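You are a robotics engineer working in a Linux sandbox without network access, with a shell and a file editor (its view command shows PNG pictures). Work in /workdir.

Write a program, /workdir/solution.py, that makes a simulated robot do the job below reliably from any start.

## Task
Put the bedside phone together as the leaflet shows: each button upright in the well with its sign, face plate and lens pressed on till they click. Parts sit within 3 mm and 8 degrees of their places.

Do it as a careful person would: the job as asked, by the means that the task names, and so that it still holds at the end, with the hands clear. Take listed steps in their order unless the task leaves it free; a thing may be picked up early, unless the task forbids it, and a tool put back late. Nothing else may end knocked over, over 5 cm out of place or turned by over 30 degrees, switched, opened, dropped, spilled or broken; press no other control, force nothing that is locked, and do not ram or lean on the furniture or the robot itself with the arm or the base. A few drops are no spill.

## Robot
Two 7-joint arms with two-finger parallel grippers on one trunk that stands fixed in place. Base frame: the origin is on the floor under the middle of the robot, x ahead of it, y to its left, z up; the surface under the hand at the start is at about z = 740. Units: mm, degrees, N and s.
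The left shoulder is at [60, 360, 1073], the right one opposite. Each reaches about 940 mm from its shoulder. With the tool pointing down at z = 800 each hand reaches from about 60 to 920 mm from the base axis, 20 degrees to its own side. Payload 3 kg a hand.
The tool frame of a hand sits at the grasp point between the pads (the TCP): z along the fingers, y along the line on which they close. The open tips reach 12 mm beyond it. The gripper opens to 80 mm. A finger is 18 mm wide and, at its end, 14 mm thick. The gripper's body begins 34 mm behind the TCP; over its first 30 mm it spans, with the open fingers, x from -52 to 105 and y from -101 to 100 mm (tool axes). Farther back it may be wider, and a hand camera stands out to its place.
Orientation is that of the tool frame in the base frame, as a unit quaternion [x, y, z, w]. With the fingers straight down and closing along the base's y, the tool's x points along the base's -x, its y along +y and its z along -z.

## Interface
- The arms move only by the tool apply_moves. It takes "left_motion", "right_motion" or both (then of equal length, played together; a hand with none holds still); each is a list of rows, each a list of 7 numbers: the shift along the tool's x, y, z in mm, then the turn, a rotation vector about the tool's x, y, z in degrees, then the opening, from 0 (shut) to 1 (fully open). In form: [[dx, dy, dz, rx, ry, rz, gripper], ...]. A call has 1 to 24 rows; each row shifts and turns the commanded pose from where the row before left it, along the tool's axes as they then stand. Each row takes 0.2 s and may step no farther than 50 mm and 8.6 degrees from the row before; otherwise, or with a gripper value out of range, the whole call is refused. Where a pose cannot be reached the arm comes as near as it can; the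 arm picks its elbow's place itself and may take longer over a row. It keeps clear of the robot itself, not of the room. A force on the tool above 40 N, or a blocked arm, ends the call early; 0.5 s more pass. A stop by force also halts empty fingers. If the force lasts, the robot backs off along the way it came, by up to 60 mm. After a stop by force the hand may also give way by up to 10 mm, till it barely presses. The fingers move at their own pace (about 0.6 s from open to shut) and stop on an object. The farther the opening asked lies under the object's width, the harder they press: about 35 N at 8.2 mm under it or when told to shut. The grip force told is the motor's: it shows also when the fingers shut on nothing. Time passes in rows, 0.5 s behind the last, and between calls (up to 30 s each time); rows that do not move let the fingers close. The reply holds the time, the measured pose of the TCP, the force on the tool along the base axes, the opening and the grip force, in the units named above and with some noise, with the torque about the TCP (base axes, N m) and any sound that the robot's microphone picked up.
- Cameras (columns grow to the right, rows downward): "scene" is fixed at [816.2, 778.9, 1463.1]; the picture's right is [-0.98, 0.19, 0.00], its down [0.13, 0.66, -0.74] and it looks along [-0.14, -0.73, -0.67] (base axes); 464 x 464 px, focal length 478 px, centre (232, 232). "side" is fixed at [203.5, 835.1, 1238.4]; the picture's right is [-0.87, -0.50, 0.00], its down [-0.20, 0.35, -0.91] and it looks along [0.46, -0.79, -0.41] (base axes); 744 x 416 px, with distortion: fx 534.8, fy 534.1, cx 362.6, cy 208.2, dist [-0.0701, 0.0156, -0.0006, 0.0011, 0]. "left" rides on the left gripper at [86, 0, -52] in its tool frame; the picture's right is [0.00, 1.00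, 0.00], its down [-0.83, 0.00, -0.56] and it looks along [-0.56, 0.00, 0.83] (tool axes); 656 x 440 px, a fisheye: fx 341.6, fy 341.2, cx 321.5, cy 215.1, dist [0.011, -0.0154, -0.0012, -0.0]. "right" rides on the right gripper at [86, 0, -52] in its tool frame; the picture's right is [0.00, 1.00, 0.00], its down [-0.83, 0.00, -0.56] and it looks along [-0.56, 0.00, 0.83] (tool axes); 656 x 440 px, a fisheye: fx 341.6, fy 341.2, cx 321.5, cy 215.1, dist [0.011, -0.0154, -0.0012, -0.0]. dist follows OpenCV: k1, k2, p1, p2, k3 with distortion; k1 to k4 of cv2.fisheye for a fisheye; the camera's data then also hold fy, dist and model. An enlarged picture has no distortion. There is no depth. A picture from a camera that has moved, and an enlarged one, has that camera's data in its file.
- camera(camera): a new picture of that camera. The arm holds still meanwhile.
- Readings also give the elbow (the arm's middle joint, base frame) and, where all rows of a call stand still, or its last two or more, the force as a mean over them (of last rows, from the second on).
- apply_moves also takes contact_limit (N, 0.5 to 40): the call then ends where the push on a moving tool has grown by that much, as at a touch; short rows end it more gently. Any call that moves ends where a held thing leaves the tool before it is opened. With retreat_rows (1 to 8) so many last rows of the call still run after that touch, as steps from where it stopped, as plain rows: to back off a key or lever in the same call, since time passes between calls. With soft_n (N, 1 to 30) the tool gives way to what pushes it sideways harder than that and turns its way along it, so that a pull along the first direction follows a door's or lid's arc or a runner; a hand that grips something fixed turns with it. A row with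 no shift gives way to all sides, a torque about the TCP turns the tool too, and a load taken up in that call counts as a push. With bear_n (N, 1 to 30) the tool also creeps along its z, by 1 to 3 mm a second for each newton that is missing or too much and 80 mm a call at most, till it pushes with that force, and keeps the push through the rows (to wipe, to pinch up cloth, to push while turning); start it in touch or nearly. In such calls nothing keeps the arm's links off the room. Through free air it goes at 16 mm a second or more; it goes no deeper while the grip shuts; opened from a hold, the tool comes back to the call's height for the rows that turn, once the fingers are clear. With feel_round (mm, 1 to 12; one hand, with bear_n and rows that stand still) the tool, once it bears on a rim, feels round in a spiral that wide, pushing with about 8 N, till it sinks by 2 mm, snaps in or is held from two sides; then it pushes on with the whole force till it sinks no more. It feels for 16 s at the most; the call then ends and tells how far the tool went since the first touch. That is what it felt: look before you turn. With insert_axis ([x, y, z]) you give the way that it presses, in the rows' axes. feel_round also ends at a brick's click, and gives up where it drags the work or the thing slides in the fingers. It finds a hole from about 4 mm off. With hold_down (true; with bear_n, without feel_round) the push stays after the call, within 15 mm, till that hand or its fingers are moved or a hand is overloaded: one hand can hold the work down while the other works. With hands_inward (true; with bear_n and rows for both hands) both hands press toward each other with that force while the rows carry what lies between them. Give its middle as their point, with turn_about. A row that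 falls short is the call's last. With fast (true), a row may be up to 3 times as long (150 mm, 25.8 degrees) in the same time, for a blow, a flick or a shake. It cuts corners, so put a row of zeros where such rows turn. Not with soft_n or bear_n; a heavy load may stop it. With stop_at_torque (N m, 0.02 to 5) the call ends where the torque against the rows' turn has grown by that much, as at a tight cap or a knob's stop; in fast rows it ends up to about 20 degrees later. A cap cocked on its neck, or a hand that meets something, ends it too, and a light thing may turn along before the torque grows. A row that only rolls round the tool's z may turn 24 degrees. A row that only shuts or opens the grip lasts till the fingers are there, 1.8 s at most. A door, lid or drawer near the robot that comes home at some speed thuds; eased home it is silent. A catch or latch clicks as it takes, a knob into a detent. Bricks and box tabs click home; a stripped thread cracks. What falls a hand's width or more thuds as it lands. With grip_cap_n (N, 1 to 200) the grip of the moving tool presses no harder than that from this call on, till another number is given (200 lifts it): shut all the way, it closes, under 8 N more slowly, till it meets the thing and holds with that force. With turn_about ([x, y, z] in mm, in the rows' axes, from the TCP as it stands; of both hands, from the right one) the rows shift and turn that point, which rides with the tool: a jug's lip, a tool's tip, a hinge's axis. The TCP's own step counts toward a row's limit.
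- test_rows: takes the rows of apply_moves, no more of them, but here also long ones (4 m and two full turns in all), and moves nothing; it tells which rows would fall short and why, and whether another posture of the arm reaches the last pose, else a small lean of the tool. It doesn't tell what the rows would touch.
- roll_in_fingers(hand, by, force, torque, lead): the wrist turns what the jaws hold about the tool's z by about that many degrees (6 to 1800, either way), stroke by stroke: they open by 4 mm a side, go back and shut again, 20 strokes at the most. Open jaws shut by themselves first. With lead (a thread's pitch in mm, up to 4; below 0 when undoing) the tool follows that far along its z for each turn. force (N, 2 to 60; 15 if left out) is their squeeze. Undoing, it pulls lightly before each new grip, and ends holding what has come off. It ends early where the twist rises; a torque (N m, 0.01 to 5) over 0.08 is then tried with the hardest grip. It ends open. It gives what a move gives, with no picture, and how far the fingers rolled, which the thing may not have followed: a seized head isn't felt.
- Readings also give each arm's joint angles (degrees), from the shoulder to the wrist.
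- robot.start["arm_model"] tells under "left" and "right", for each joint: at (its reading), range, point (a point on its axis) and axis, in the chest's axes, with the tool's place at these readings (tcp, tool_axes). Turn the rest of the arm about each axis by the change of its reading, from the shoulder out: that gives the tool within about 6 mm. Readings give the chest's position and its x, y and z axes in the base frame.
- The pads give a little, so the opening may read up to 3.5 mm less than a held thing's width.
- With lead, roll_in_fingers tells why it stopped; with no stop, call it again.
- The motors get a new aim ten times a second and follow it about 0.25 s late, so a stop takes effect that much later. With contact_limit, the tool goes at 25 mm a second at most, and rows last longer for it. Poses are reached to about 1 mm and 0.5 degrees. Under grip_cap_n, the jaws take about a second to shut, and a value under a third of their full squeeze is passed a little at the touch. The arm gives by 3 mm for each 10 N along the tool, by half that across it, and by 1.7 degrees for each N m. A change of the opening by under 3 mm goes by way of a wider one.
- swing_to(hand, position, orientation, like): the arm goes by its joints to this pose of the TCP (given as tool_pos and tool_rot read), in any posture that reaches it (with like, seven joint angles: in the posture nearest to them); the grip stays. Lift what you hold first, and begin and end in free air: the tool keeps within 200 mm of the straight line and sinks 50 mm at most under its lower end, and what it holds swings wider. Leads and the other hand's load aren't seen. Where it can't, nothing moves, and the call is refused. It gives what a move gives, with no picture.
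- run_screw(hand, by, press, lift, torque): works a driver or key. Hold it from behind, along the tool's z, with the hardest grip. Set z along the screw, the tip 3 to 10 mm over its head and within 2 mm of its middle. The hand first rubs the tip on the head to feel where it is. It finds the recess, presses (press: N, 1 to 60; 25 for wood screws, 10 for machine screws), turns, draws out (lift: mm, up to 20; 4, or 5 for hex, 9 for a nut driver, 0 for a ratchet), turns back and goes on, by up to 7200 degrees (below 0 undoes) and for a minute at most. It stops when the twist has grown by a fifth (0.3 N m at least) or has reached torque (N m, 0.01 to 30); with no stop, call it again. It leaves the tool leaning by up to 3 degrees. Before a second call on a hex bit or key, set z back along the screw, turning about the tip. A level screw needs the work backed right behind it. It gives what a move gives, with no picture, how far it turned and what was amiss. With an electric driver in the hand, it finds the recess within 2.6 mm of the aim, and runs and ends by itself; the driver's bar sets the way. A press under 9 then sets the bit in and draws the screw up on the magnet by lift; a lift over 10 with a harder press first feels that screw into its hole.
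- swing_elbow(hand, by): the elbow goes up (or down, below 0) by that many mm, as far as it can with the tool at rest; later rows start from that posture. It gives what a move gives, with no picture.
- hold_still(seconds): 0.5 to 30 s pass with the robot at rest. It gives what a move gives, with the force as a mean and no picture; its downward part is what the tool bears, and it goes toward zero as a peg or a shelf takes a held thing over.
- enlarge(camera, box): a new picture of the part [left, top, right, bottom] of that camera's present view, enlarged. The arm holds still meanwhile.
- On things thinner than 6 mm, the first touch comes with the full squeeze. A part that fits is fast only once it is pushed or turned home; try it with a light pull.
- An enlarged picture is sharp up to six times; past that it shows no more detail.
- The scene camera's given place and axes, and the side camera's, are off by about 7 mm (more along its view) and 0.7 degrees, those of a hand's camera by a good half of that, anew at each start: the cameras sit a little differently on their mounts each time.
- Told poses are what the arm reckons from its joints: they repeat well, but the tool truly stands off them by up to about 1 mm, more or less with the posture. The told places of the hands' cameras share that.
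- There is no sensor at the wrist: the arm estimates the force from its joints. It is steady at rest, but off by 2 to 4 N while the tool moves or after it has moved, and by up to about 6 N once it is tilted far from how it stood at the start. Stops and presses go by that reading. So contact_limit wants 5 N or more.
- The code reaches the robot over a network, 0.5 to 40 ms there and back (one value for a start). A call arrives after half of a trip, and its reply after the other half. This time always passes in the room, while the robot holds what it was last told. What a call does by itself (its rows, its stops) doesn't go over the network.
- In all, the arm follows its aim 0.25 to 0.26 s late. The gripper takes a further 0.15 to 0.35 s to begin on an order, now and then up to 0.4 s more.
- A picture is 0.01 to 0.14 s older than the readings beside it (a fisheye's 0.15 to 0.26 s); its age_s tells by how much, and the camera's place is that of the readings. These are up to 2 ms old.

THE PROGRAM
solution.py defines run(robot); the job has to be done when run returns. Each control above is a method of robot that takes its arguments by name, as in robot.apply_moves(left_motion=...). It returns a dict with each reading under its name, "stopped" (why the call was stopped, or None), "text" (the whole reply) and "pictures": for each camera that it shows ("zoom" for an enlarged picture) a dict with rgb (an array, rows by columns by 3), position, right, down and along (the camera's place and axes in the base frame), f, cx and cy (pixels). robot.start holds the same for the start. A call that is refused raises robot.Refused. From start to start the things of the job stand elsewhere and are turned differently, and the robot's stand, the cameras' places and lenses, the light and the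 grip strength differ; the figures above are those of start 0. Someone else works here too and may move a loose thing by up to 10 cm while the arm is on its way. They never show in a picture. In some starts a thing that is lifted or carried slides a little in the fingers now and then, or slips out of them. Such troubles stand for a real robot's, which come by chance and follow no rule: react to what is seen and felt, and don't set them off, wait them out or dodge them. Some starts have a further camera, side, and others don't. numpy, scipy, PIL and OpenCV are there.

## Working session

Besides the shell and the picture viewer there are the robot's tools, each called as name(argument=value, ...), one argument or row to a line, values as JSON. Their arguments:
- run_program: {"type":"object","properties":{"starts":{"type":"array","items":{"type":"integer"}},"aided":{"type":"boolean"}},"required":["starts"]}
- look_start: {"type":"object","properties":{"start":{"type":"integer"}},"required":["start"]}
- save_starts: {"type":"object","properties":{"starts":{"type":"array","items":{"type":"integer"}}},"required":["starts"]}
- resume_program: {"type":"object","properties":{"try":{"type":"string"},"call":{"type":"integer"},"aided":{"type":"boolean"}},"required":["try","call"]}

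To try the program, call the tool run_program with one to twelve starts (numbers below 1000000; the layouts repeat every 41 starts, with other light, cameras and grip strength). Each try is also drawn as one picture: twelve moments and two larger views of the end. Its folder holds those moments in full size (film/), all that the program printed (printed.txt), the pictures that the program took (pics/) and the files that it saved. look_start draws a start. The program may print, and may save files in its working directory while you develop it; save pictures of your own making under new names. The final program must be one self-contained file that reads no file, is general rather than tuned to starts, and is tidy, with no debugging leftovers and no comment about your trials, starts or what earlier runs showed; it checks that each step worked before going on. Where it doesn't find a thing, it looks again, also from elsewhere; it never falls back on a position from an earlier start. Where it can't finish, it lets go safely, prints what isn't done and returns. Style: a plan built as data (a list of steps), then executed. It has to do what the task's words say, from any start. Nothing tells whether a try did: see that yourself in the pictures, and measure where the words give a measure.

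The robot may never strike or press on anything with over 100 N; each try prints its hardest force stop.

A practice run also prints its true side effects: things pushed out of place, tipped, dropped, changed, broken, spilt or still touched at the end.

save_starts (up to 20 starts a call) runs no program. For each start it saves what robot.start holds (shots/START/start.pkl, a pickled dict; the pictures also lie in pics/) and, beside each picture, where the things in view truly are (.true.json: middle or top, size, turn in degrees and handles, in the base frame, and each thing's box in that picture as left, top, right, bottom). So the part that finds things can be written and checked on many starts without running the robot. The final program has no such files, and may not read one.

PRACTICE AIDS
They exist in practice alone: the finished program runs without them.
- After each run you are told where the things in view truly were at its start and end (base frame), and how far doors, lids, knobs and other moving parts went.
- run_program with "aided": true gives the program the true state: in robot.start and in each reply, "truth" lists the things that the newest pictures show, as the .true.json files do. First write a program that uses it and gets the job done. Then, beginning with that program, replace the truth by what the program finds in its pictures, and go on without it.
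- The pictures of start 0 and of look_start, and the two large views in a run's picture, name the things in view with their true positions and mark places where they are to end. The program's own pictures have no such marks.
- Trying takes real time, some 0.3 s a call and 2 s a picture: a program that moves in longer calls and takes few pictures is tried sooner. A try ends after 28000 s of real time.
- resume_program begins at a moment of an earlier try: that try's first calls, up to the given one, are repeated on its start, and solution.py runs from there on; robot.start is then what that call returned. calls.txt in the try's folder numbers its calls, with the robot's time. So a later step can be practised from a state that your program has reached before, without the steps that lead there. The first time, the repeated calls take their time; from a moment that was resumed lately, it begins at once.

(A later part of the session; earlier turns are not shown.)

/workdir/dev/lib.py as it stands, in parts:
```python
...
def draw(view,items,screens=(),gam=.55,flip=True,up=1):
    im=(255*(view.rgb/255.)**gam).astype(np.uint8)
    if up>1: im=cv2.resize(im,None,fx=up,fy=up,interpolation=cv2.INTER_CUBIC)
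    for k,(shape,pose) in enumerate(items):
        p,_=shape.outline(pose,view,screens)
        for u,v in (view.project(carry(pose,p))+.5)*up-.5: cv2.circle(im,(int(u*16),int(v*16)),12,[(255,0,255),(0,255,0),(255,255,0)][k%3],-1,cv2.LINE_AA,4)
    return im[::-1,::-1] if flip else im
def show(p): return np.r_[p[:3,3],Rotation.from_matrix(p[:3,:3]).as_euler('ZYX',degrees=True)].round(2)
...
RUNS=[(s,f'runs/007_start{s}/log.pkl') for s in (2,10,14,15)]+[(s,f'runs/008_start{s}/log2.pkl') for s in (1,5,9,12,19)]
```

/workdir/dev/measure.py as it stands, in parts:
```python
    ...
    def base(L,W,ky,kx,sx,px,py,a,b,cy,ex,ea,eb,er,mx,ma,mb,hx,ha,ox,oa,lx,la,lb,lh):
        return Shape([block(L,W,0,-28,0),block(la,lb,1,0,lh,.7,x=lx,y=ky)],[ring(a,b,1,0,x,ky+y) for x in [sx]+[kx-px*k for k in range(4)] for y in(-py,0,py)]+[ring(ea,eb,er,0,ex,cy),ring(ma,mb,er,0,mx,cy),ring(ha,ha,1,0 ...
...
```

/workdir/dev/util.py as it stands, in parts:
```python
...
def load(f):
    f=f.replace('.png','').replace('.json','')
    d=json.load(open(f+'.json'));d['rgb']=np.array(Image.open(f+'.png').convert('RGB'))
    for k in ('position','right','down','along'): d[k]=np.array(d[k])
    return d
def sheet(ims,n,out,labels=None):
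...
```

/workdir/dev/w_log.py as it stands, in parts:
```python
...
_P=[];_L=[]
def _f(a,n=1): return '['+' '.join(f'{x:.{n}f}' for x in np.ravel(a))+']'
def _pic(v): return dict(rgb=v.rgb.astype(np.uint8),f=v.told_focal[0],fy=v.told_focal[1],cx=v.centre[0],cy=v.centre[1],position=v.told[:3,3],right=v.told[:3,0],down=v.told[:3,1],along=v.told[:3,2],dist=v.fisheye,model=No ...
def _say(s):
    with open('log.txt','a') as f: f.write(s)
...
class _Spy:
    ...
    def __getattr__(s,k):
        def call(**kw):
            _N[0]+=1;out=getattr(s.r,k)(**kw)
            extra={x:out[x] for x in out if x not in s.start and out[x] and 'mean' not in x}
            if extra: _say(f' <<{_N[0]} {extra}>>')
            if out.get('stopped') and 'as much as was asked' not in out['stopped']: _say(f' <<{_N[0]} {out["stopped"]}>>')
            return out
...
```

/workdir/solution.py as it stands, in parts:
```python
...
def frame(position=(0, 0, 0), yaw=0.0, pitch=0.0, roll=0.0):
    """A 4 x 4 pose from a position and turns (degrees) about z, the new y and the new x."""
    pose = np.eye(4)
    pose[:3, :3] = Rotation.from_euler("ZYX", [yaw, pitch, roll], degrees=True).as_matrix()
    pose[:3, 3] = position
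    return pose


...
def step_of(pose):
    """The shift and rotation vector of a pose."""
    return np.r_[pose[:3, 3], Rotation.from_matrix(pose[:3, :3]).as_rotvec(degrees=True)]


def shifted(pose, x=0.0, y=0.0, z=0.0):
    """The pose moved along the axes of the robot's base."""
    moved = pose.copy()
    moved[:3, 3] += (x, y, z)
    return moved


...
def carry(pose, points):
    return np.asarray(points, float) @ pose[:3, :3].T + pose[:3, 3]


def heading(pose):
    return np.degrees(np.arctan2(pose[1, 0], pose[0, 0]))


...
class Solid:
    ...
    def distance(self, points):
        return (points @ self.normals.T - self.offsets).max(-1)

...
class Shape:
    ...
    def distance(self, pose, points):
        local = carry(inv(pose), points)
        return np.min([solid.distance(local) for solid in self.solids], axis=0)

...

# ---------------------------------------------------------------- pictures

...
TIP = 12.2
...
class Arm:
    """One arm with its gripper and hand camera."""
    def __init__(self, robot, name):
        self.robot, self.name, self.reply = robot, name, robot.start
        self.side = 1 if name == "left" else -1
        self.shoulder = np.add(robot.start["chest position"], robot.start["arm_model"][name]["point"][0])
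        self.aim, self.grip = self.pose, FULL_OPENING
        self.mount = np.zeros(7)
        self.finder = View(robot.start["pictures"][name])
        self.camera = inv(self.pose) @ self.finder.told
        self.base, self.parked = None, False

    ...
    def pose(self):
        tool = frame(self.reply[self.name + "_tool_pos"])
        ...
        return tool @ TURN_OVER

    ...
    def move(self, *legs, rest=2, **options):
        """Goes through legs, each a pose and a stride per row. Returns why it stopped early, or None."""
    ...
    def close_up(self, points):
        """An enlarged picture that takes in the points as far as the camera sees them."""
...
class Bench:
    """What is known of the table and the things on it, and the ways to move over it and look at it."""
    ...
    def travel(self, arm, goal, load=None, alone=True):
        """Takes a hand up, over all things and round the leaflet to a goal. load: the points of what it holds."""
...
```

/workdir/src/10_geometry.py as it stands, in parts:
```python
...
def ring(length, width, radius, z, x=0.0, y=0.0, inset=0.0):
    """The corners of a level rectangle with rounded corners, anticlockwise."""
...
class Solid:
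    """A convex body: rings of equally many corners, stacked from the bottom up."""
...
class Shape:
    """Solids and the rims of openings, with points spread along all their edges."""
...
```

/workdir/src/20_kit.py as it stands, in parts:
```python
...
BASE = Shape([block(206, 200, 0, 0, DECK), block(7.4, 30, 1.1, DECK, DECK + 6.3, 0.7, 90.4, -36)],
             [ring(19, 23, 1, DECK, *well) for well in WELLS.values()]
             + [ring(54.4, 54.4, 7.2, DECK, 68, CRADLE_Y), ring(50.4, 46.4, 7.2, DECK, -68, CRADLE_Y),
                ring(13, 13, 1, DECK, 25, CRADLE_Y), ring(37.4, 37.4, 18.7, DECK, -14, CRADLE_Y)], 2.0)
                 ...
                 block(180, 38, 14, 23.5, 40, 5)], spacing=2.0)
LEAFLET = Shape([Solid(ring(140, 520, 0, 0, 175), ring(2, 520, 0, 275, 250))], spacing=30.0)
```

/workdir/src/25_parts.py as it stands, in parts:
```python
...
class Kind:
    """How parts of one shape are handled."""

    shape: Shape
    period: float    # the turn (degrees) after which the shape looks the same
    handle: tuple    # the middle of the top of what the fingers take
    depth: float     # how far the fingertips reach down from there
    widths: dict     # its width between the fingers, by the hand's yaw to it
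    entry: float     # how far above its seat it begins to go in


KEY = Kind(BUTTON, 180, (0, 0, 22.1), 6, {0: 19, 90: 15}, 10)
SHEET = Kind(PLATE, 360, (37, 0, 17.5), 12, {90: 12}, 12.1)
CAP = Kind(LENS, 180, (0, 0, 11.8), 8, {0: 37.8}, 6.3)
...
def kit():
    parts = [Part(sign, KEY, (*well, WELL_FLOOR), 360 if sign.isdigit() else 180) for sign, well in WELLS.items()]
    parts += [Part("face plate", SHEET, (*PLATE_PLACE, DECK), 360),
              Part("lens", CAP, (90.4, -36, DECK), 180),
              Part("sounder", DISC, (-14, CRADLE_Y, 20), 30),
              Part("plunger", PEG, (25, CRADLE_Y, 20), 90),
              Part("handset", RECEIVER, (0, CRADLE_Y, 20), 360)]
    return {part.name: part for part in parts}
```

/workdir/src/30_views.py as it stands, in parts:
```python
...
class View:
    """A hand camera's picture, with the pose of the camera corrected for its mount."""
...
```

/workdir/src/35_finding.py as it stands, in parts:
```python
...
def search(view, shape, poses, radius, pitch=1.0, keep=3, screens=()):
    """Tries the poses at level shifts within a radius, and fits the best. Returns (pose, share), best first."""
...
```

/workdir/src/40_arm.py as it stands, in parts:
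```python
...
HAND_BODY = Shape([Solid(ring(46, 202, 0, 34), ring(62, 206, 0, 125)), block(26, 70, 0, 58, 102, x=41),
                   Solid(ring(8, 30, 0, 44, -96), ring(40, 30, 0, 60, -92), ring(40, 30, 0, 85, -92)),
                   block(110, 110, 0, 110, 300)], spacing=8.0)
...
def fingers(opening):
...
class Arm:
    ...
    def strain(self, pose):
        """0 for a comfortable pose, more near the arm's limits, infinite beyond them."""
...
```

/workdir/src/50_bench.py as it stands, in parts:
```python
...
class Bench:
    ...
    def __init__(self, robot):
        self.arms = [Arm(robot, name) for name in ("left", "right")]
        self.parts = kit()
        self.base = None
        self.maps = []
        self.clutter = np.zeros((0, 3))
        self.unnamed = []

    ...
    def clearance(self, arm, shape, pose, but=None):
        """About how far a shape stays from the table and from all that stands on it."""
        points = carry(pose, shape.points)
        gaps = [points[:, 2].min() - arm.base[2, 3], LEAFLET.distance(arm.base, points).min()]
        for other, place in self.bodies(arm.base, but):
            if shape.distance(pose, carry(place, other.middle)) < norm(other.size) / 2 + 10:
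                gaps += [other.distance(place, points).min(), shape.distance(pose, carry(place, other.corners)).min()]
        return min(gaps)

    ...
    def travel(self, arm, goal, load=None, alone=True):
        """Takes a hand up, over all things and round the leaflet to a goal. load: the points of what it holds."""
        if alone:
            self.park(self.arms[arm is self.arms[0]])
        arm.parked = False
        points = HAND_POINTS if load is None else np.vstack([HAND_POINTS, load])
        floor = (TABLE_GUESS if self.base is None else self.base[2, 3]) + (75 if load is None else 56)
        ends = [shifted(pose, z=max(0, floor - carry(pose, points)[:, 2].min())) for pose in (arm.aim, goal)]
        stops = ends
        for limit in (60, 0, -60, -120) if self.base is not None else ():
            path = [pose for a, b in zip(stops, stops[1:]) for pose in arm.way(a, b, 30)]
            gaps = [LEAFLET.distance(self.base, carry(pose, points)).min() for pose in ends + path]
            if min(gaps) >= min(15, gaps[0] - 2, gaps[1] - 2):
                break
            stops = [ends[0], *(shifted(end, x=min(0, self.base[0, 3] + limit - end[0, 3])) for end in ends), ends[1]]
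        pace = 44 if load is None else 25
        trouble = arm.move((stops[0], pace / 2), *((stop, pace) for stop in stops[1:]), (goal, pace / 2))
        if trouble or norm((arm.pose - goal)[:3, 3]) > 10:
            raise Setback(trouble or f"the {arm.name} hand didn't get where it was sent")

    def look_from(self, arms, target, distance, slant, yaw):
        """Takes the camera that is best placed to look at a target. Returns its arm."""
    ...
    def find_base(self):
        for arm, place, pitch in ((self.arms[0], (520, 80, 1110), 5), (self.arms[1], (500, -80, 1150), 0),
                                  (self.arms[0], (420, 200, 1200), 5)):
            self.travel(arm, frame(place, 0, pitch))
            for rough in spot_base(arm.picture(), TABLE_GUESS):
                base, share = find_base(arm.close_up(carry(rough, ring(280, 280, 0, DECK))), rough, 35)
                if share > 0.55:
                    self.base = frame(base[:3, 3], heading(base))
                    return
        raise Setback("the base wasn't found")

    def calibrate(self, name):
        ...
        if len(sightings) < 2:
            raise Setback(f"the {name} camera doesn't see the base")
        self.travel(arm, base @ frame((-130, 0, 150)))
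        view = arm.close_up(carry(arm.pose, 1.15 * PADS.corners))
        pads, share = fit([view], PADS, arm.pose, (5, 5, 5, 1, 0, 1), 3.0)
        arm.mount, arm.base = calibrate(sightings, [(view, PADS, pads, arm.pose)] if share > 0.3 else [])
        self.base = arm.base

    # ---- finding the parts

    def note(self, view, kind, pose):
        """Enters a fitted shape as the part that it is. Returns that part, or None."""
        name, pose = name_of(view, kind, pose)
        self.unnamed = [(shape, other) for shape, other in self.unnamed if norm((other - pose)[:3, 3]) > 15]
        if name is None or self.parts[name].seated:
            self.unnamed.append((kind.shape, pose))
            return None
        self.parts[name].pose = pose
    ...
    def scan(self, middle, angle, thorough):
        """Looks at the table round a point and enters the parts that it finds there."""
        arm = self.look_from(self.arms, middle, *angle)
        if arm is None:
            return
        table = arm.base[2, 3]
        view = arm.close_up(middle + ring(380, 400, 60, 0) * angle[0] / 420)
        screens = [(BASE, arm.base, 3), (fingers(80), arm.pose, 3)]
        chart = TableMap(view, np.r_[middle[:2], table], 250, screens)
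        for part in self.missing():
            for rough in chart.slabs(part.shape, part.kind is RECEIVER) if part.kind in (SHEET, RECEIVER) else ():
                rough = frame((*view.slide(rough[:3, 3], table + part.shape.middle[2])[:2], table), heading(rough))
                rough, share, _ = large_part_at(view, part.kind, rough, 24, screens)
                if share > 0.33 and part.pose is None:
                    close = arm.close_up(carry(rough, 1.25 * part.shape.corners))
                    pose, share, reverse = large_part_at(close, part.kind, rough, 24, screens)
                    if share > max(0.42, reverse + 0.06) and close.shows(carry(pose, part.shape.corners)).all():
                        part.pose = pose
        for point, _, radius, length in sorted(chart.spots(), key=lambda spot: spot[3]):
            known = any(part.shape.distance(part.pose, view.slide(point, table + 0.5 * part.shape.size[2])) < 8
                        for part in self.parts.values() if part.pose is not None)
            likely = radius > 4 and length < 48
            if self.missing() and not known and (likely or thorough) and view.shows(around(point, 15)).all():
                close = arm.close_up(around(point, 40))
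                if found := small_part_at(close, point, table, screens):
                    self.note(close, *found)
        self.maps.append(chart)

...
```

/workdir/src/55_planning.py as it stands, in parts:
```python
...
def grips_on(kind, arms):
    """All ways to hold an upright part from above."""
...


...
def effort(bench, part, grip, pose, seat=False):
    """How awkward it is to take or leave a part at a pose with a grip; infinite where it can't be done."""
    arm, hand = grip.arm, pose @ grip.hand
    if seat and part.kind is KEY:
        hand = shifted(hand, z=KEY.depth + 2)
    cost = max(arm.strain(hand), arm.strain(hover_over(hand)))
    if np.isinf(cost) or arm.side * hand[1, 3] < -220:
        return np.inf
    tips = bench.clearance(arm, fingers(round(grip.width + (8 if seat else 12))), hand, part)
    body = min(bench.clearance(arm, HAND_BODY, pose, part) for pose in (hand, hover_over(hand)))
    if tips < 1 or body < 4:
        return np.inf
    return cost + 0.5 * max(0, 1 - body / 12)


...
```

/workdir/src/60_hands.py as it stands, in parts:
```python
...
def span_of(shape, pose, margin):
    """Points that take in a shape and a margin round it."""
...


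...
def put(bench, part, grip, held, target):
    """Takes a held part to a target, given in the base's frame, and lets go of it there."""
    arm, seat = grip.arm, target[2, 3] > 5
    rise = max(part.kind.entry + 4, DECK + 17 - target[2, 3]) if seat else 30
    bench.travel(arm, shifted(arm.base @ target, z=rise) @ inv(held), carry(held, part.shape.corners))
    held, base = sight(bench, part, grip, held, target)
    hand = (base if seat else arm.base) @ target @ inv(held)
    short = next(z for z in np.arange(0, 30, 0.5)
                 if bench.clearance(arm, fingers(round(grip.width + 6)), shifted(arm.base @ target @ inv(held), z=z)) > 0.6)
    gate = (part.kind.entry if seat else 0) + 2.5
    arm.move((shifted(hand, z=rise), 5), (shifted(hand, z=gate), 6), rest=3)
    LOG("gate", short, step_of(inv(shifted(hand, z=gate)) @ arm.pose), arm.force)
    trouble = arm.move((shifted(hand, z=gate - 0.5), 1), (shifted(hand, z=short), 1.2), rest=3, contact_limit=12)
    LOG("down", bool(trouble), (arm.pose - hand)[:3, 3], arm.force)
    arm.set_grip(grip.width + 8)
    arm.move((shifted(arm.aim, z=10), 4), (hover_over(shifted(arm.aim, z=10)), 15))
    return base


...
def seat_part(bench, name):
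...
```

View /workdir/runs/010_start1/film.png

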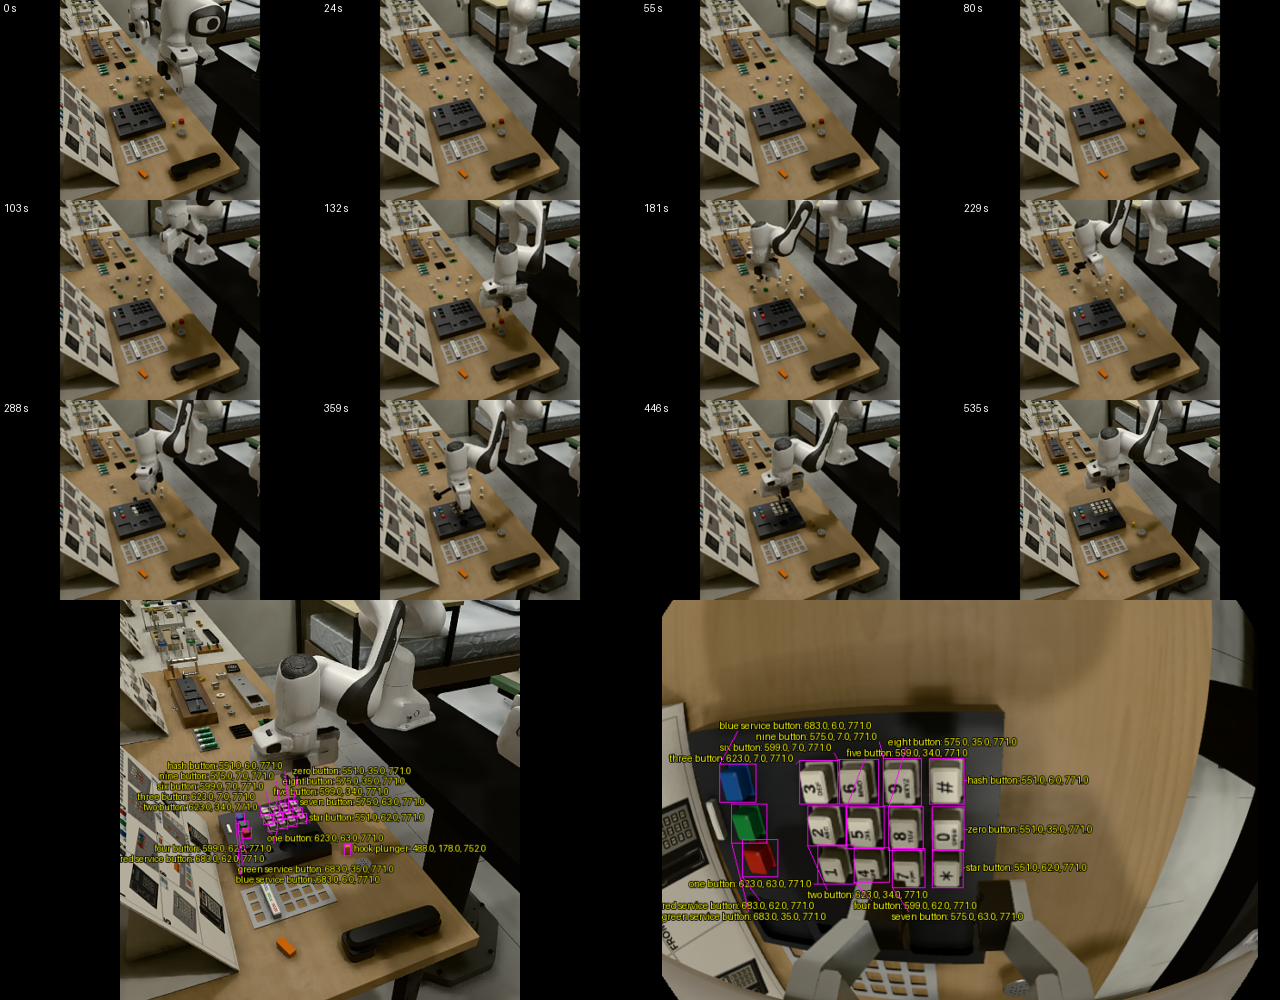

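```bash
cd /workdir && sed -i "s/and 'mean' not in x}/and 'mean' not in x and 'allow' not in x}/" dev/w_log.py && cat > dev/lg <<'E'
#!/bin/bash
sed -E 's/ <<[0-9]+ \{"(left|right) joints allow[^>]*>>//g;s/-?0\.0\b/0/g;s/([ [-])0\./\1./g' "$@"
E
chmod +x dev/lg; dev/lg runs/010_start1/log.txt | cut -c1-330; sed -n '1,3p;128,146p' runs/010_start1/calls.txt | cut -c1-110; du -sh runs/010_start1; df -h . | tail -1
```

```text
missing []
red @113 r [0 0] w19 pick#0 .82[.3 -.2 0 0 0 -.3] grip 18.00 19 [.6 -.1 .1 .2 0 .1] held#1 .82[-1.5 .3 1.2 0 -.9 0] base#2 .93[-.3 -.4 .3 0 .1 0] gate .00 [-.2 .8 .2 0 .1 -.1] [.9 -1.0 1.3] down False [.3 .3 .8] [-.9 .9 3.4] seat#3 .74[.1 .1 .6 0 0 0]
green @126 r [0 0] w19 pick#4 .83[.6 0 0 0 0 -.2] grip 11.00 19 [-.3 -.7 0 0 -.1 .3] !!it isn't between the fingers
green @145 r [0 0] w19 pick#5 .84[.1 -.5 0 0 0 -.1] grip 18.00 19 [.5 .1 .1 0 0 .1] held#6 .76[-.3 .1 .1 -.1 .1 0] base#7 .90[-.1 -.7 .3 .1 .1 0] gate 7.00 [-.2 -.2 .1 .1 .1 .2] [.7 .1 2.0] down False [.1 .3 7.6] [0 .1 1.9] seat#8 .70[-.1 .5 .3 .2 -.4 0]
blue @157 r [0 -10] w19 pick#9 .90[.2 .2 0 0 0 -.1] grip 18.00 19 [.1 .4 -.6 -.2 -.2 -.2] held#10 .76[-.3 .1 .2 -.2 .2 0] base#11 .85[-.2 -.4 .3 .1 0 0] gate 6.50 [.6 -.3 0 0 .3 -.3] [-.6 .2 1.6] down False [.7 .3 6.0] [.7 0 2.5] seat#12 .81[-.1 -.3 .6 .2 -.2 .3]
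1 @170 r [90 -10] w15 pick#13 .89[.2 .6 0 0 0 .3] grip 14.00 15 [-.4 -.3 0 0 -.3 .1] held#14 .91[.1 .7 .9 -.1 .2 .2] base#15 .95[-.1 .2 .2 -.1 0 0] gate .00 [0 .1 -.3 .1 -.1 0] [1.1 .4 1.6] down False [.2 .1 .4] [.5 .7 3.7] seat#16 .88[-.1 0 .5 0 0 .4]
2 @183 r [0 0] w19 pick#17 .87[-.9 0 0 0 0 .3] grip 18.00 19 [0 .3 -.9 0 0 -.1] held#18 .89[.2 .4 1.0 .3 -.7 -.1] base#19 .93[-.1 -.4 .3 .1 0 -.3] gate 7.00 [.3 .5 -.1 0 -.1 0] [.9 .4 1.1] down False [.3 -.3 7.2] [1.5 -.2 1.6] seat#20 .82[.1 -.2 .4 .4 .1 .2]
3 @195 r [180 -10] w15 STAGE[-225 45] pick#21 .86[-.2 -.2 0 0 0 .2] grip 14.00 15 [.5 .5 -.6 0 -.2 -.1] held#22 .91[-.9 .5 .8 -.3 -.2 0] base#23 .00[0 0 0 0 0 0] gate .00 [-.1 .1 -.1 0 .1 .4] [-.2 -.8 2.2] down False [.2 0 .6] [1.5 .6 4.0] seat#24 .88[.2 .4 .2 -.3 -.2 -.2]
3 @208 r [180 0] w19 pick#25 .88[-.3 .1 -.2 0 0 0] grip 18.00 19 [.3 -.3 -.1 -.2 .1 -.1] held#26 .90[.8 1.1 .7 .2 .6 .1] base#27 .97[-.3 .4 .2 0 -.1 .4] gate 7.50 [.1 .3 .1 .1 -.2 -.3] [.7 -.9 1.8] down False [.1 .4 7.8] [.3 1.0 1.1] seat#28 .78[0 .3 .6 -.4 -.2 .6]
4 @220 r [0 -10] w19 pick#29 .88[.2 -.1 0 0 0 -.3] grip 18.00 19 [-.2 .2 .1 .1 -.1 .1] held#30 .76[-.4 -.1 .5 -.2 -.7 .1] base#31 .93[.2 -.5 .2 0 .1 -.5] gate .00 [-.5 .3 0 0 .1 0] [.9 -.4 .5] down False [.3 0 .3] [.5 1.0 4.0] seat#32 .83[.1 .1 .4 .1 -.2 -.4]
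5 @233 r [180 0] w19 pick#33 .88[.8 .1 0 0 0 .1] grip 18.00 19 [-.1 .4 -.4 .2 0 .1] held#34 .88[0 .8 .6 .1 .3 .1] base#35 .98[.1 .1 .3 0 -.2 0] gate 7.00 [.2 -.1 -.1 .1 0 .2] [1.4 .2 .6] down False [-.5 .1 7.3] [2.2 .3 1.2] seat#36 .76[-.2 -.1 .2 -.1 -.1 0]
6 @245 r [0 -10] w19 pick#37 .89[.2 0 0 0 0 -.1] grip 18.00 19 [-.1 -.4 .1 -.2 -.1 .1] held#38 .78[-.6 .1 1.2 -.3 -.6 .1] base#39 .97[0 -.3 .3 .1 .1 .1] gate 8.00 [-.1 .7 .7 0 -.1 0] [-.1 -.6 2.1] down False [-.6 .1 7.9] [-1.0 1.0 2.7] seat#40 .81[-.1 .2 .4 -.1 -.1 .5]
7 @258 r [90 10] w15 pick#41 .88[.3 .3 0 0 0 -.1] grip 14.00 15 [-.4 -.1 -.3 .1 .2 .1] held#42 .88[.4 -.6 .6 .1 0 .1] base#43 .94[.3 -.1 .2 -.1 0 0] gate 7.00 [-.9 -.6 -.2 0 -.1 .2] [.1 .1 .8] down False [0 .4 6.4] [1.3 0 2.8] seat#44 .82[.3 .1 .6 0 .2 -.1]
8 @270 r [90 10] w15 pick#45 .91[.4 .2 0 0 0 0] grip 14.00 15 [-.1 -.4 -.1 .2 -.3 -.1] held#46 .86[.4 0 .8 .4 -.7 .1] base#47 .94[.1 0 .2 -.2 0 .5] gate 8.00 [-.4 -.6 .8 0 -.2 .2] [-.3 .3 .9] down False [-.5 .2 8.2] [-.3 .2 2.1] seat#48 .80[-.3 .2 .3 -.1 -.1 -.6]
9 @282 r [90 10] w15 pick#49 .85[.3 .4 0 0 0 .2] grip 14.00 15 [-.5 -.5 -.6 -.1 .1 .2] held#50 .85[.4 .3 .4 .2 -1.4 .1] base#51 .91[-.1 .6 -.6 .5 0 0] gate 7.00 [.2 .9 -.2 -.1 -.2 .3] [1.1 -.7 2.1] down False [0 .3 9.9] [-.7 -3.5 6.2] seat#52 .79[-.1 0 1.0 -.5 -.1 .1]
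* @294 r [90 0] w15 pick#53 .79[.5 .2 0 0 0 .1] grip 14.00 15 [0 -.1 .7 0 -.3 -.2] held#54 .89[-.1 .4 .3 .2 0 0] base#55 .93[0 -.2 -.1 -.1 0 0] gate 8.00 [-.2 -.7 .2 0 -.3 .1] [.7 .7 1.1] down False [.4 .1 7.8] [.8 -.2 1.3] seat#56 .84[.4 -.2 0 .6 .4 .2]
0 @306 l [0 0] w19 pick#57 .82[-.2 1.1 -1.3 0 0 -.1] grip 18.00 19 [-.3 .7 -.1 .1 0 .2] held#58 .79[.5 0 1.3 0 -.5 0] base#59 .82[.9 .5 .6 .1 -.4 .6] gate 8.00 [0 -.4 .3 .1 0 -.1] [-.9 .8 -.7] down False [-.1 .3 10.1] [-3.6 2.7 6.0] seat#60 .74[-.4 .4 .6 -.4 0 -.3]
# @321 r [90 10] w15 pick#61 .82[.1 -.1 0 0 0 -.1] grip 14.00 15 [-.2 -.7 -.9 0 0 .3] held#62 .87[-.3 -.1 1.0 .2 1.1 .1] base#63 .92[-.2 .9 -.6 .5 .1 0] gate 6.50 [.7 .3 0 0 0 .1] [1.4 .4 .5] down False [.2 -.3 6.6] [1.6 -.4 3.3] seat#64 .87[.6 -.5 1.2 .5 .6 .4] !!no hand can take it there !!no hand can take it there !!no hand c
1 2.6 s apply_moves
2 4.5 s apply_moves
3 4.5 s camera
128 153.3 s enlarge
129 154.7 s apply_moves
130 157.1 s apply_moves
131 158.6 s apply_moves
132 161.9 s apply_moves
133 162.0 s enlarge
134 162.3 s enlarge
135 166.5 s apply_moves
136 168.4 s apply_moves
137 168.4 s enlarge
138 168.8 s enlarge
139 171.4 s apply_moves
140 171.4 s enlarge
141 171.9 s enlarge
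142 175.2 s apply_moves
143 177.6 s apply_moves
144 177.7 s enlarge
145 178.0 s enlarge
146 180.9 s apply_moves
130M	runs/010_start1
/dev/vda        252G  2.6G   79G   4% /
```

```bash
cd /workdir && python - <<'E'
s=open('src/25_parts.py').read()
s=s.replace('''begins to go in
''','''begins to go in
    slack: float = 8  # how far the fingers open to let it go
''').replace("(37, 0, 17.5), 12, {90: 12}, 12.1)","(37, 0, 17.5), 9, {90: 12}, 12.1, 4)")
open('src/25_parts.py','w').write(s)
s=open('src/55_planning.py').read()
s=s.replace("(8 if seat else 12)","(part.kind.slack if seat else 12)").replace("tips < 1 or","tips < 0.3 or")
open('src/55_planning.py','w').write(s)
s=open('src/60_hands.py').read()
s=s.replace("grip.width + 6)","grip.width + part.kind.slack - 2)").replace("grip.width + 8)","grip.width + part.kind.slack)")
open('src/60_hands.py','w').write(s)
E
cat > dev/state.py <<'E'
import sys,pickle,numpy as np
_,cal,parts=pickle.load(open(sys.argv[1]+'/log.pkl','rb'))
L=lambda a:None if a is None else np.asarray(a).tolist()
print('_CAL=',{k:(L(m),L(b)) for k,(m,b) in cal.items()})
print('_PARTS=',{k:(L(p),bool(s)) for k,(p,s) in parts.items()})
print('''
def _bench(robot):
    b=Bench(_Spy(robot))
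    for a in b.arms: a.mount,a.base=map(np.array,_CAL[a.name]);b.base=a.base;a.grip=a.opening;a.parked=abs(a.pose[1,3])>500
    for k,(p,s) in _PARTS.items(): b.parts[k].pose=None if p is None else np.array(p);b.parts[k].seated=s
    return b
def _dump(b): pickle.dump((_P,{a.name:(a.mount,a.base) for a in b.arms},{n:(p.pose,p.seated) for n,p in b.parts.items()}),open('log.pkl','wb'))
''')
E
cat > dev/t2.py <<'E'
def run(robot):
    print(list(robot.start),list(robot.start['pictures']))
    if 'arm_model' not in robot.start: robot.start['arm_model']={n:{'point':[[60,y,0]]} for n,y in(('left',360),('right',-360))}
    for n in('left','right'): robot.start['pictures'][n]=robot.camera(camera=n)['pictures'][n]
    r=robot.hold_still(seconds=.5)
    for k in r:
        if k not in robot.start: robot.start[k]=r[k]
    b=_bench(robot)
    def shot(a,p,tag):
        _P.append((tag,p.name,_pic(a.close_up(span_of(p.shape,a.base@frame(p.seat),12))),a.mount,a.base@frame(p.seat),a.pose,a.opening,None))
    try:
        for n in['face plate','lens']:
            seat_part(b,n);p=b.parts[n];a=[a for a in b.arms if not a.parked][0]
            top=a.base@frame(p.seat)@frame(p.kind.handle)@frame((0,0,TIP))
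            a.grip=80;b.travel(a,shifted(top,x=-20 if n=='lens' else -130,z=25));shot(a,p,'before')
            a.grip=0;b.travel(a,shifted(top,z=15))
            a.move((shifted(top,z=-3),.5),contact_limit=6);_say(f'\n touch {_f((a.pose-top)[:3,3])} {_f(a.force)}')
            for k in range(9):
                t=a.move((shifted(a.aim,z=-1.3),.7),rest=3);_say(f'\n  {(a.aim-top)[2,3]:.1f} {(a.pose-top)[2,3]:.1f} {_f(a.force)}')
                if 'lick' in a.reply['text']: print(a.reply['text'][:900])
                if t: break
            a.move((shifted(top,z=25),10));a.grip=80
            b.travel(a,shifted(top,x=-20 if n=='lens' else -130,z=25));shot(a,p,'after')
        for n in('sounder','plunger','handset'): seat_part(b,n)
    finally: _dump(b)
E
(cat src/*.py dev/w_log.py; python dev/state.py runs/010_start1; cat dev/t2.py) > solution.py
```

```text
(no output)
```

resume_program(
  try="runs/010_start1",
  call=333,
)

```text
start 1: the program crashed; ended at 536 s after 3 calls; force stops 0; side effects: none; picture: runs/011_start1/film.png
truly, at the start (base frame, mm): one button middle [523.0, -199.0, 751.0], turned 26.0 degrees; two button middle [616.0, -290.0, 751.0], turned -46.0 degrees; three button middle [815.0, -274.0, 751.0], turned 54.0 degrees; four button middle [510.0, -111.0, 751.0], turned 74.0 degrees; five button middle [583.0, -80.0, 751.0], turned 161.0 degrees; six button middle [495.0, -256.0, 751.0], turned 53.0 degrees; seven button middle [466.0, -207.0, 751.0], turned -148.0 degrees; eight button middle [452.0, -41.0, 751.0], turned 153.0 degrees; nine button middle [670.0, -237.0, 751.0], turned 16.0 degrees; star button middle [664.0, -183.0, 751.0], turned -11.0 degrees; zero button middle [425.0, -101.0, 751.0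], turned 50.0 degrees; hash button middle [431.0, -252.0, 751.0], turned -136.0 degrees; red service button middle [445.0, 171.0, 751.0], turned -7.0 degrees; green service button middle [648.0, -125.0, 751.0], turned -59.0 degrees; blue service button middle [564.0, -293.0, 751.0], turned -123.0 degrees; hook plunger middle [488.0, 178.0, 752.0], turned 161.0 degrees
truly, at the end (base frame, mm): one button middle [623.0, 63.0, 771.0], turned -90.0 degrees; two button middle [623.0, 34.0, 771.0], turned -90.0 degrees; three button middle [623.0, 7.0, 771.0], turned -90.0 degrees; four button middle [599.0, 62.0, 771.0], turned -90.0 degrees; five button middle [599.0, 34.0, 771.0], turned -90.0 degrees; six button middle [599.0, 7.0, 771.0], turned -89.0 degrees; seven button middle [575.0, 63.0, 771.0], turned -90.0 degrees; eight button middle [575.0, 35.0, 771.0], turned -91.0 degrees; nine button middle [575.0, 7.0, 771.0], turned -89.0 degrees; star button middle [551.0, 62.0, 771.0], turned 90.0 degrees; zero button middle [551.0, 35.0, 771.0], turned -90.0 degrees; hash button middle [551.0, 6.0, 771.0], turned -90.0 degrees; red service button middle [683.0, 62.0, 771.0], turned -90.0 degrees; green service button middle [683.0, 35.0, 771.0], turned -90.0 degrees; blue service button middle [683.0, 6.0, 771.0], turned 90.0 degrees; hook plunger middle [488.0, 178.0, 752.0], turned 161.0 degrees
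['stopped', 'text', 'clock', 'left_tool_pos', 'left_tool_rot', 'left_wrist_force', 'left_mean force', 'left_wrist_torque', 'left_opening', 'left_finger_force', 'left_joint angles', 'left_elbow', 'right_tool_pos', 'right_tool_rot', 'right_wrist_force', 'right_mean force', 'right_wrist_torque', 'right_opening', 'right_finger_force', 'right_joint angles', 'right_elbow', "right joints allow a turn about the tool's z of", 'chest position', 'chest axes', 'pictures', 'arm_model'] []
Traceback (most recent call last):
  File "solution.py", line 1205, in run
    seat_part(b,n);p=b.parts[n];a=[a for a in b.arms if not a.parked][0]
    ~~~~~~~~~^^^^^
  File "solution.py", line 1148, in seat_part
    grip, target = choose_move(bench, part)
                   ~~~~~~~~~~~^^^^^^^^^^^^^
  File "solution.py", line 1050, in choose_move
    raise Setback("no hand can take it there")
<run_path>.Setback: no hand can take it there
```

```bash
cd /workdir && cat >> dev/lib.py <<'E'
def LOG(*a): pass
class Fake:
    start=pickle.load(open('/workdir/shots/1/start.pkl','rb'))
def bench_of(run):
    P,cal,parts=pickle.load(open(run+'/log.pkl','rb'));b=Bench(Fake())
    for a in b.arms: a.mount,a.base=cal[a.name];b.base=a.base
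    for k,(p,s) in parts.items(): b.parts[k].pose,b.parts[k].seated=p,s
    return b,P
E
cat > dev/a.py <<'E'
from lib import *
b,_=bench_of('runs/010_start1');p=b.parts['face plate']
for g in list(grips_on(p.kind,b.arms))[:18:9]:
    for pose,o in((p.pose,24),(b.base@frame(p.seat),16)):
        h=pose@g.hand;print(show(h),g.arm.strain(h),b.clearance(g.arm,fingers(o),h,p),b.clearance(g.arm,HAND_BODY,h,p))
E
python dev/a.py
```

```text
[687.17 245.53 760.88  90.19   0.     0.  ] 0.1889479666043571 9.828463803863997 -25.68456019654748
[653.    34.73 790.88  90.03   0.     0.  ] inf 0.3519636294786306 18.505398279041174
[687.17 245.53 760.88 -89.81   0.     0.  ] 0.0 9.828463803863997 -25.68456019654748
[653.    34.73 790.88 -89.97   0.     0.  ] 0.0 0.3519636294786306 18.505398279041174
```

```bash
cd /workdir && cat > dev/a.py <<'E'
from lib import *
ims=[]
def board(w=430,h=271,d=144): return Shape([Solid(ring(2,w,0,0,1),ring(2,w,0,h,d+1))],spacing=4.)
B=board()
for s,r in RUNS:
    log,cal=pickle.load(open(r,'rb'))
    t,h,P,p=[x for x in log if x[0]=='first'][0]
    m,b=cal[h];v=View(p,m)
    R=search(v,B,[b@frame((140,0,0),a) for a in range(-10,11,2)],60,3,3,[(BASE,b,1),(fingers(80),P,3),(HAND_BODY,P,-20)][:2])
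    print(s,show(inv(b)@R[0][0])[:4],[round(x[1],2) for x in R])
    ims.append(draw(v,[(B,R[0][0])],gam=.8)[20:320,130:530])
sheet([cv2.resize(i,None,fx=1.5,fy=1.5) for i in ims],3,'pics/a.png')
E
python dev/a.py | sed 's/np.float64//g'
```

```text
2 [124.63 -25.44   0.     0.36] [(0.64), (0.5), (0.42)]
10 [150.98 -27.28   0.     1.64] [(0.92), (0.92), (0.92)]
14 [152.88  22.18   0.     1.96] [(0.6), (0.6), (0.51)]
15 [128.73 -17.29   0.     0.35] [(0.79), (0.64), (0.61)]
1 [144.82  56.7    0.    -3.4 ] [(0.57), (0.56), (0.26)]
5 [162.57   5.4    0.     4.88] [(0.48), (0.48), (0.48)]
9 [146.38 -17.81   0.     0.82] [(0.77), (0.77), (0.77)]
12 [159.51 -19.33   0.     0.44] [(0.79), (0.79), (0.79)]
19 [137.07  27.59   0.    -0.51] [(0.8), (0.8), (0.39)]
```

View /workdir/pics/a.png

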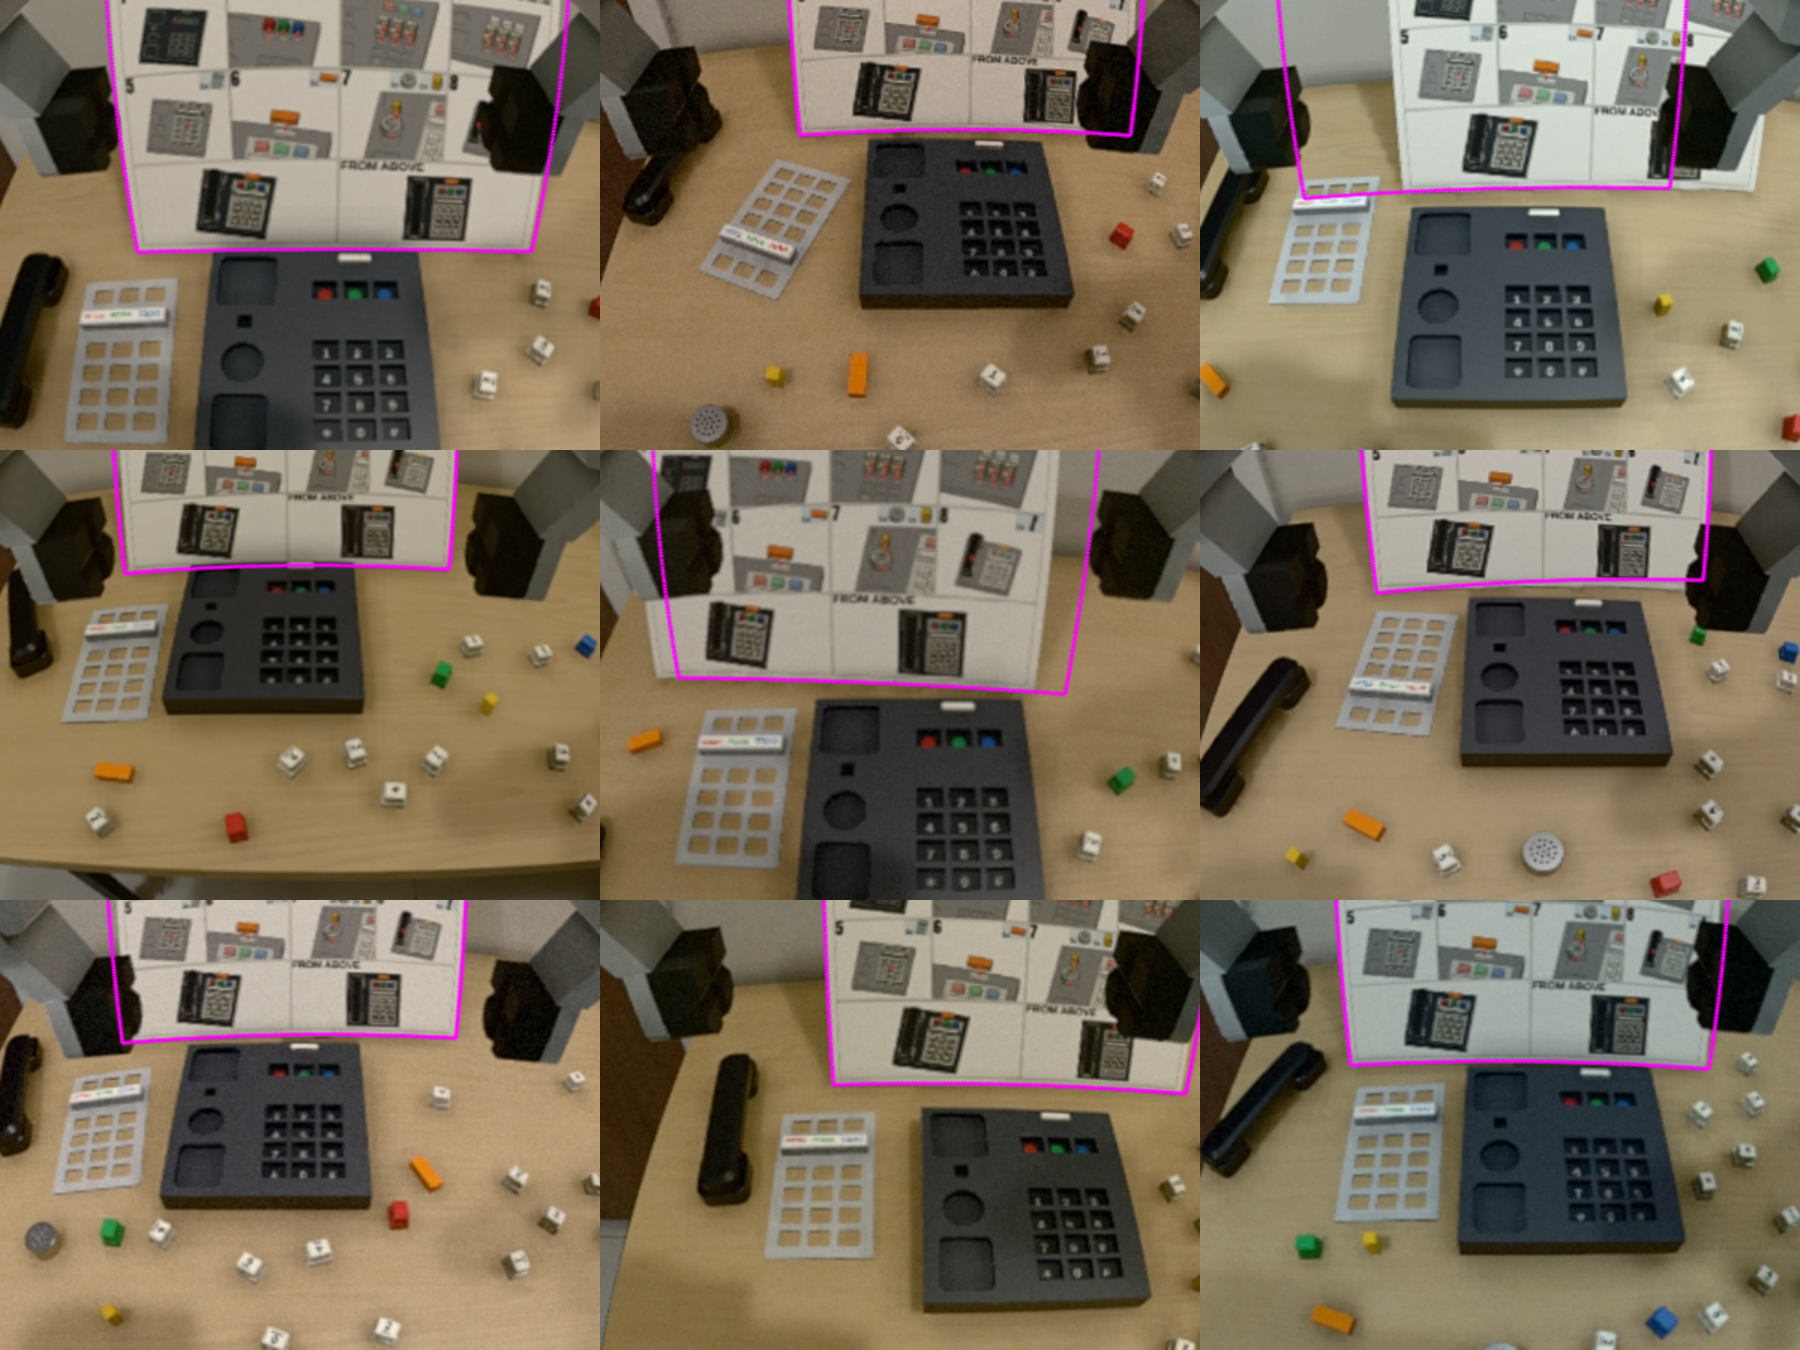

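```bash
cd /workdir && python - <<'E'
s=open('src/20_kit.py').read()
i=s.index('LEAFLET =')
s=s[:i]+'''LEAFLET = Shape([Solid(ring(2, 430, 0, 0, 1), ring(2, 430, 0, 271, 145))], spacing=4.0)
EASEL = Shape([Solid(ring(170, 440, 0, 0, 82), ring(10, 440, 0, 275, 148))], spacing=30.0)


'''
open('src/20_kit.py','w').write(s)
s=open('src/50_bench.py').read()
s=s.replace("        self.base = None\n","        self.base = self.leaflet = None\n")
s=s.replace("LEAFLET.distance(arm.base,","EASEL.distance(self.leaflet,").replace("LEAFLET.distance(self.base,","EASEL.distance(self.leaflet,")
s=s.replace('''heading(base))
                    return
''','''heading(base))
                    self.leaflet = self.base @ frame((BASE.size[0] / 2, 0, 0))
                    return
''')
s=s.replace('''    # ---- finding the parts
''','''    def find_leaflet(self):
        """Finds the leaflet behind the base. Till then the hands keep off all that lies behind the base."""
        for angle in ((470, 30, 0), (450, 20, -25), (430, 40, 20)):
            if arm := self.look_from(self.arms, carry(self.base, (150, 0, 20)), *angle):
                rough = arm.base @ frame((150, 0, 0))
                view = arm.close_up(carry(rough, ring(200, 680, 0, 40, 30)))
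                found = search(view, LEAFLET, [rough @ frame(yaw=yaw) for yaw in range(-10, 11)], 140, 3,
                               screens=[(BASE, arm.base, 1), (fingers(80), arm.pose, 5), (HAND_BODY, arm.pose, -12)])
                LOG("leaflet", found[0][1], step_of(inv(arm.base) @ found[0][0]))
                if found and found[0][1] > 0.55:
                    self.leaflet = found[0][0]
                    return

    # ---- finding the parts
''')
s=s.replace("screens = [(BASE, arm.base, 3), (fingers(80), arm.pose, 3)]","screens = [(BASE, arm.base, 3), (fingers(80), arm.pose, 3), (EASEL, self.leaflet, 0)]")
open('src/50_bench.py','w').write(s)
s=open('dev/state.py').read()
s=s.replace("    return b\n","    b.leaflet=np.array(_LEAF) if _LEAF else b.base@frame((105,0,0))\n    return b\n").replace("_,cal,parts=","_,cal,parts,*lf=").replace("print('_CAL='","print('_LEAF=',L(lf[0]) if lf else None);print('_CAL='").replace("in b.parts.items()}),","in b.parts.items()},b.leaflet),")
open('dev/state.py','w').write(s)
E
sed -i "s/P,cal,parts=pickle.load(open(run+'\/log.pkl','rb'));b=Bench(Fake())/P,cal,parts,lf=pickle.load(open(run+'\/log.pkl','rb'));b=Bench(Fake());b.leaflet=lf/" dev/lib.py
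sed -i '2,3d;s/^    try:$/    try:\n        b.find_leaflet()/' dev/t2.py
python - <<'E'
import sys;sys.path.insert(0,'dev')
from lib import *
a=Arm(Fake(),'left');print(a.camera[:3,3],HAND_BODY.distance(np.eye(4),a.camera[:3,3]))
E
(cat src/*.py dev/w_log.py; python dev/state.py runs/010_start1; cat dev/t2.py) > solution.py
```

```text
[-85.8   -0.23  51.33] -1.851168788966163
```

resume_program(
  try="runs/010_start1",
  call=333,
)

```text
start 1: the program crashed; ended at 548 s after 9 calls; force stops 0; side effects: none; picture: runs/012_start1/film.png
truly, at the start (base frame, mm): one button middle [523.0, -199.0, 751.0], turned 26.0 degrees; two button middle [616.0, -290.0, 751.0], turned -46.0 degrees; three button middle [815.0, -274.0, 751.0], turned 54.0 degrees; four button middle [510.0, -111.0, 751.0], turned 74.0 degrees; five button middle [583.0, -80.0, 751.0], turned 161.0 degrees; six button middle [495.0, -256.0, 751.0], turned 53.0 degrees; seven button middle [466.0, -207.0, 751.0], turned -148.0 degrees; eight button middle [452.0, -41.0, 751.0], turned 153.0 degrees; nine button middle [670.0, -237.0, 751.0], turned 16.0 degrees; star button middle [664.0, -183.0, 751.0], turned -11.0 degrees; zero button middle [425.0, -101.0, 751.0], turned 50.0 degrees; hash button middle [431.0, -252.0, 751.0], turned -136.0 degrees; red service button middle [445.0, 171.0, 751.0], turned -7.0 degrees; green service button middle [648.0, -125.0, 751.0], turned -59.0 degrees; blue service button middle [564.0, -293.0, 751.0], turned -123.0 degrees; hook plunger middle [488.0, 178.0, 752.0], turned 161.0 degrees
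truly, at the end (base frame, mm): one button middle [623.0, 63.0, 771.0], turned -90.0 degrees; two button middle [623.0, 34.0, 771.0], turned -90.0 degrees; three button middle [623.0, 7.0, 771.0], turned -90.0 degrees; four button middle [599.0, 62.0, 771.0], turned -90.0 degrees; five button middle [599.0, 34.0, 771.0], turned -90.0 degrees; six button middle [599.0, 7.0, 771.0], turned -89.0 degrees; seven button middle [575.0, 63.0, 771.0], turned -90.0 degrees; eight button middle [575.0, 35.0, 771.0], turned -91.0 degrees; nine button middle [575.0, 7.0, 771.0], turned -89.0 degrees; star button middle [551.0, 62.0, 771.0], turned 90.0 degrees; zero button middle [551.0, 35.0, 771.0], turned -90.0 degrees; hash button middle [551.0, 6.0, 771.0], turned -90.0 degrees; red service button middle [683.0, 62.0, 771.0], turned -90.0 degrees; green service button middle [683.0, 35.0, 771.0], turned -90.0 degrees; blue service button middle [683.0, 6.0, 771.0], turned 90.0 degrees; hook plunger middle [488.0, 178.0, 752.0], turned 161.0 degrees
Traceback (most recent call last):
  File "solution.py", line 1221, in run
    seat_part(b,n);p=b.parts[n];a=[a for a in b.arms if not a.parked][0]
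    ~~~~~~~~~^^^^^
  File "solution.py", line 1163, in seat_part
    grip, target = choose_move(bench, part)
                   ~~~~~~~~~~~^^^^^^^^^^^^^
  File "solution.py", line 1065, in choose_move
    raise Setback("no hand can take it there")
<run_path>.Setback: no hand can take it there
```

```bash
cd /workdir; dev/lg runs/012_start1/log.txt
```

```text
 leaflet .34 [135.9 73.7 0 0 0 -4.8] leaflet .53 [145.8 93.9 0 0 0 -3.6] leaflet .33 [151.2 94.0 0 0 0 -6.0]
```

```bash
cd /workdir && cat > dev/a.py <<'E'
from lib import *
b,_=bench_of('runs/012_start1');ims=[]
for f,k in zip(sorted(glob.glob('runs/012_start1/pics/*zoom*.png'))[-3:],[(135.9,73.7,-4.8),(145.8,93.9,-3.6),(151.2,94,-6)]):
    v=View(load(f),b.arms[1].mount);ims.append(draw(v,[(LEAFLET,b.arms[1].base@frame((*k[:2],0),k[2]))],gam=.8))
sheet(ims,3,'pics/a.png')
E
python dev/a.py
```

```text
(no output)
```

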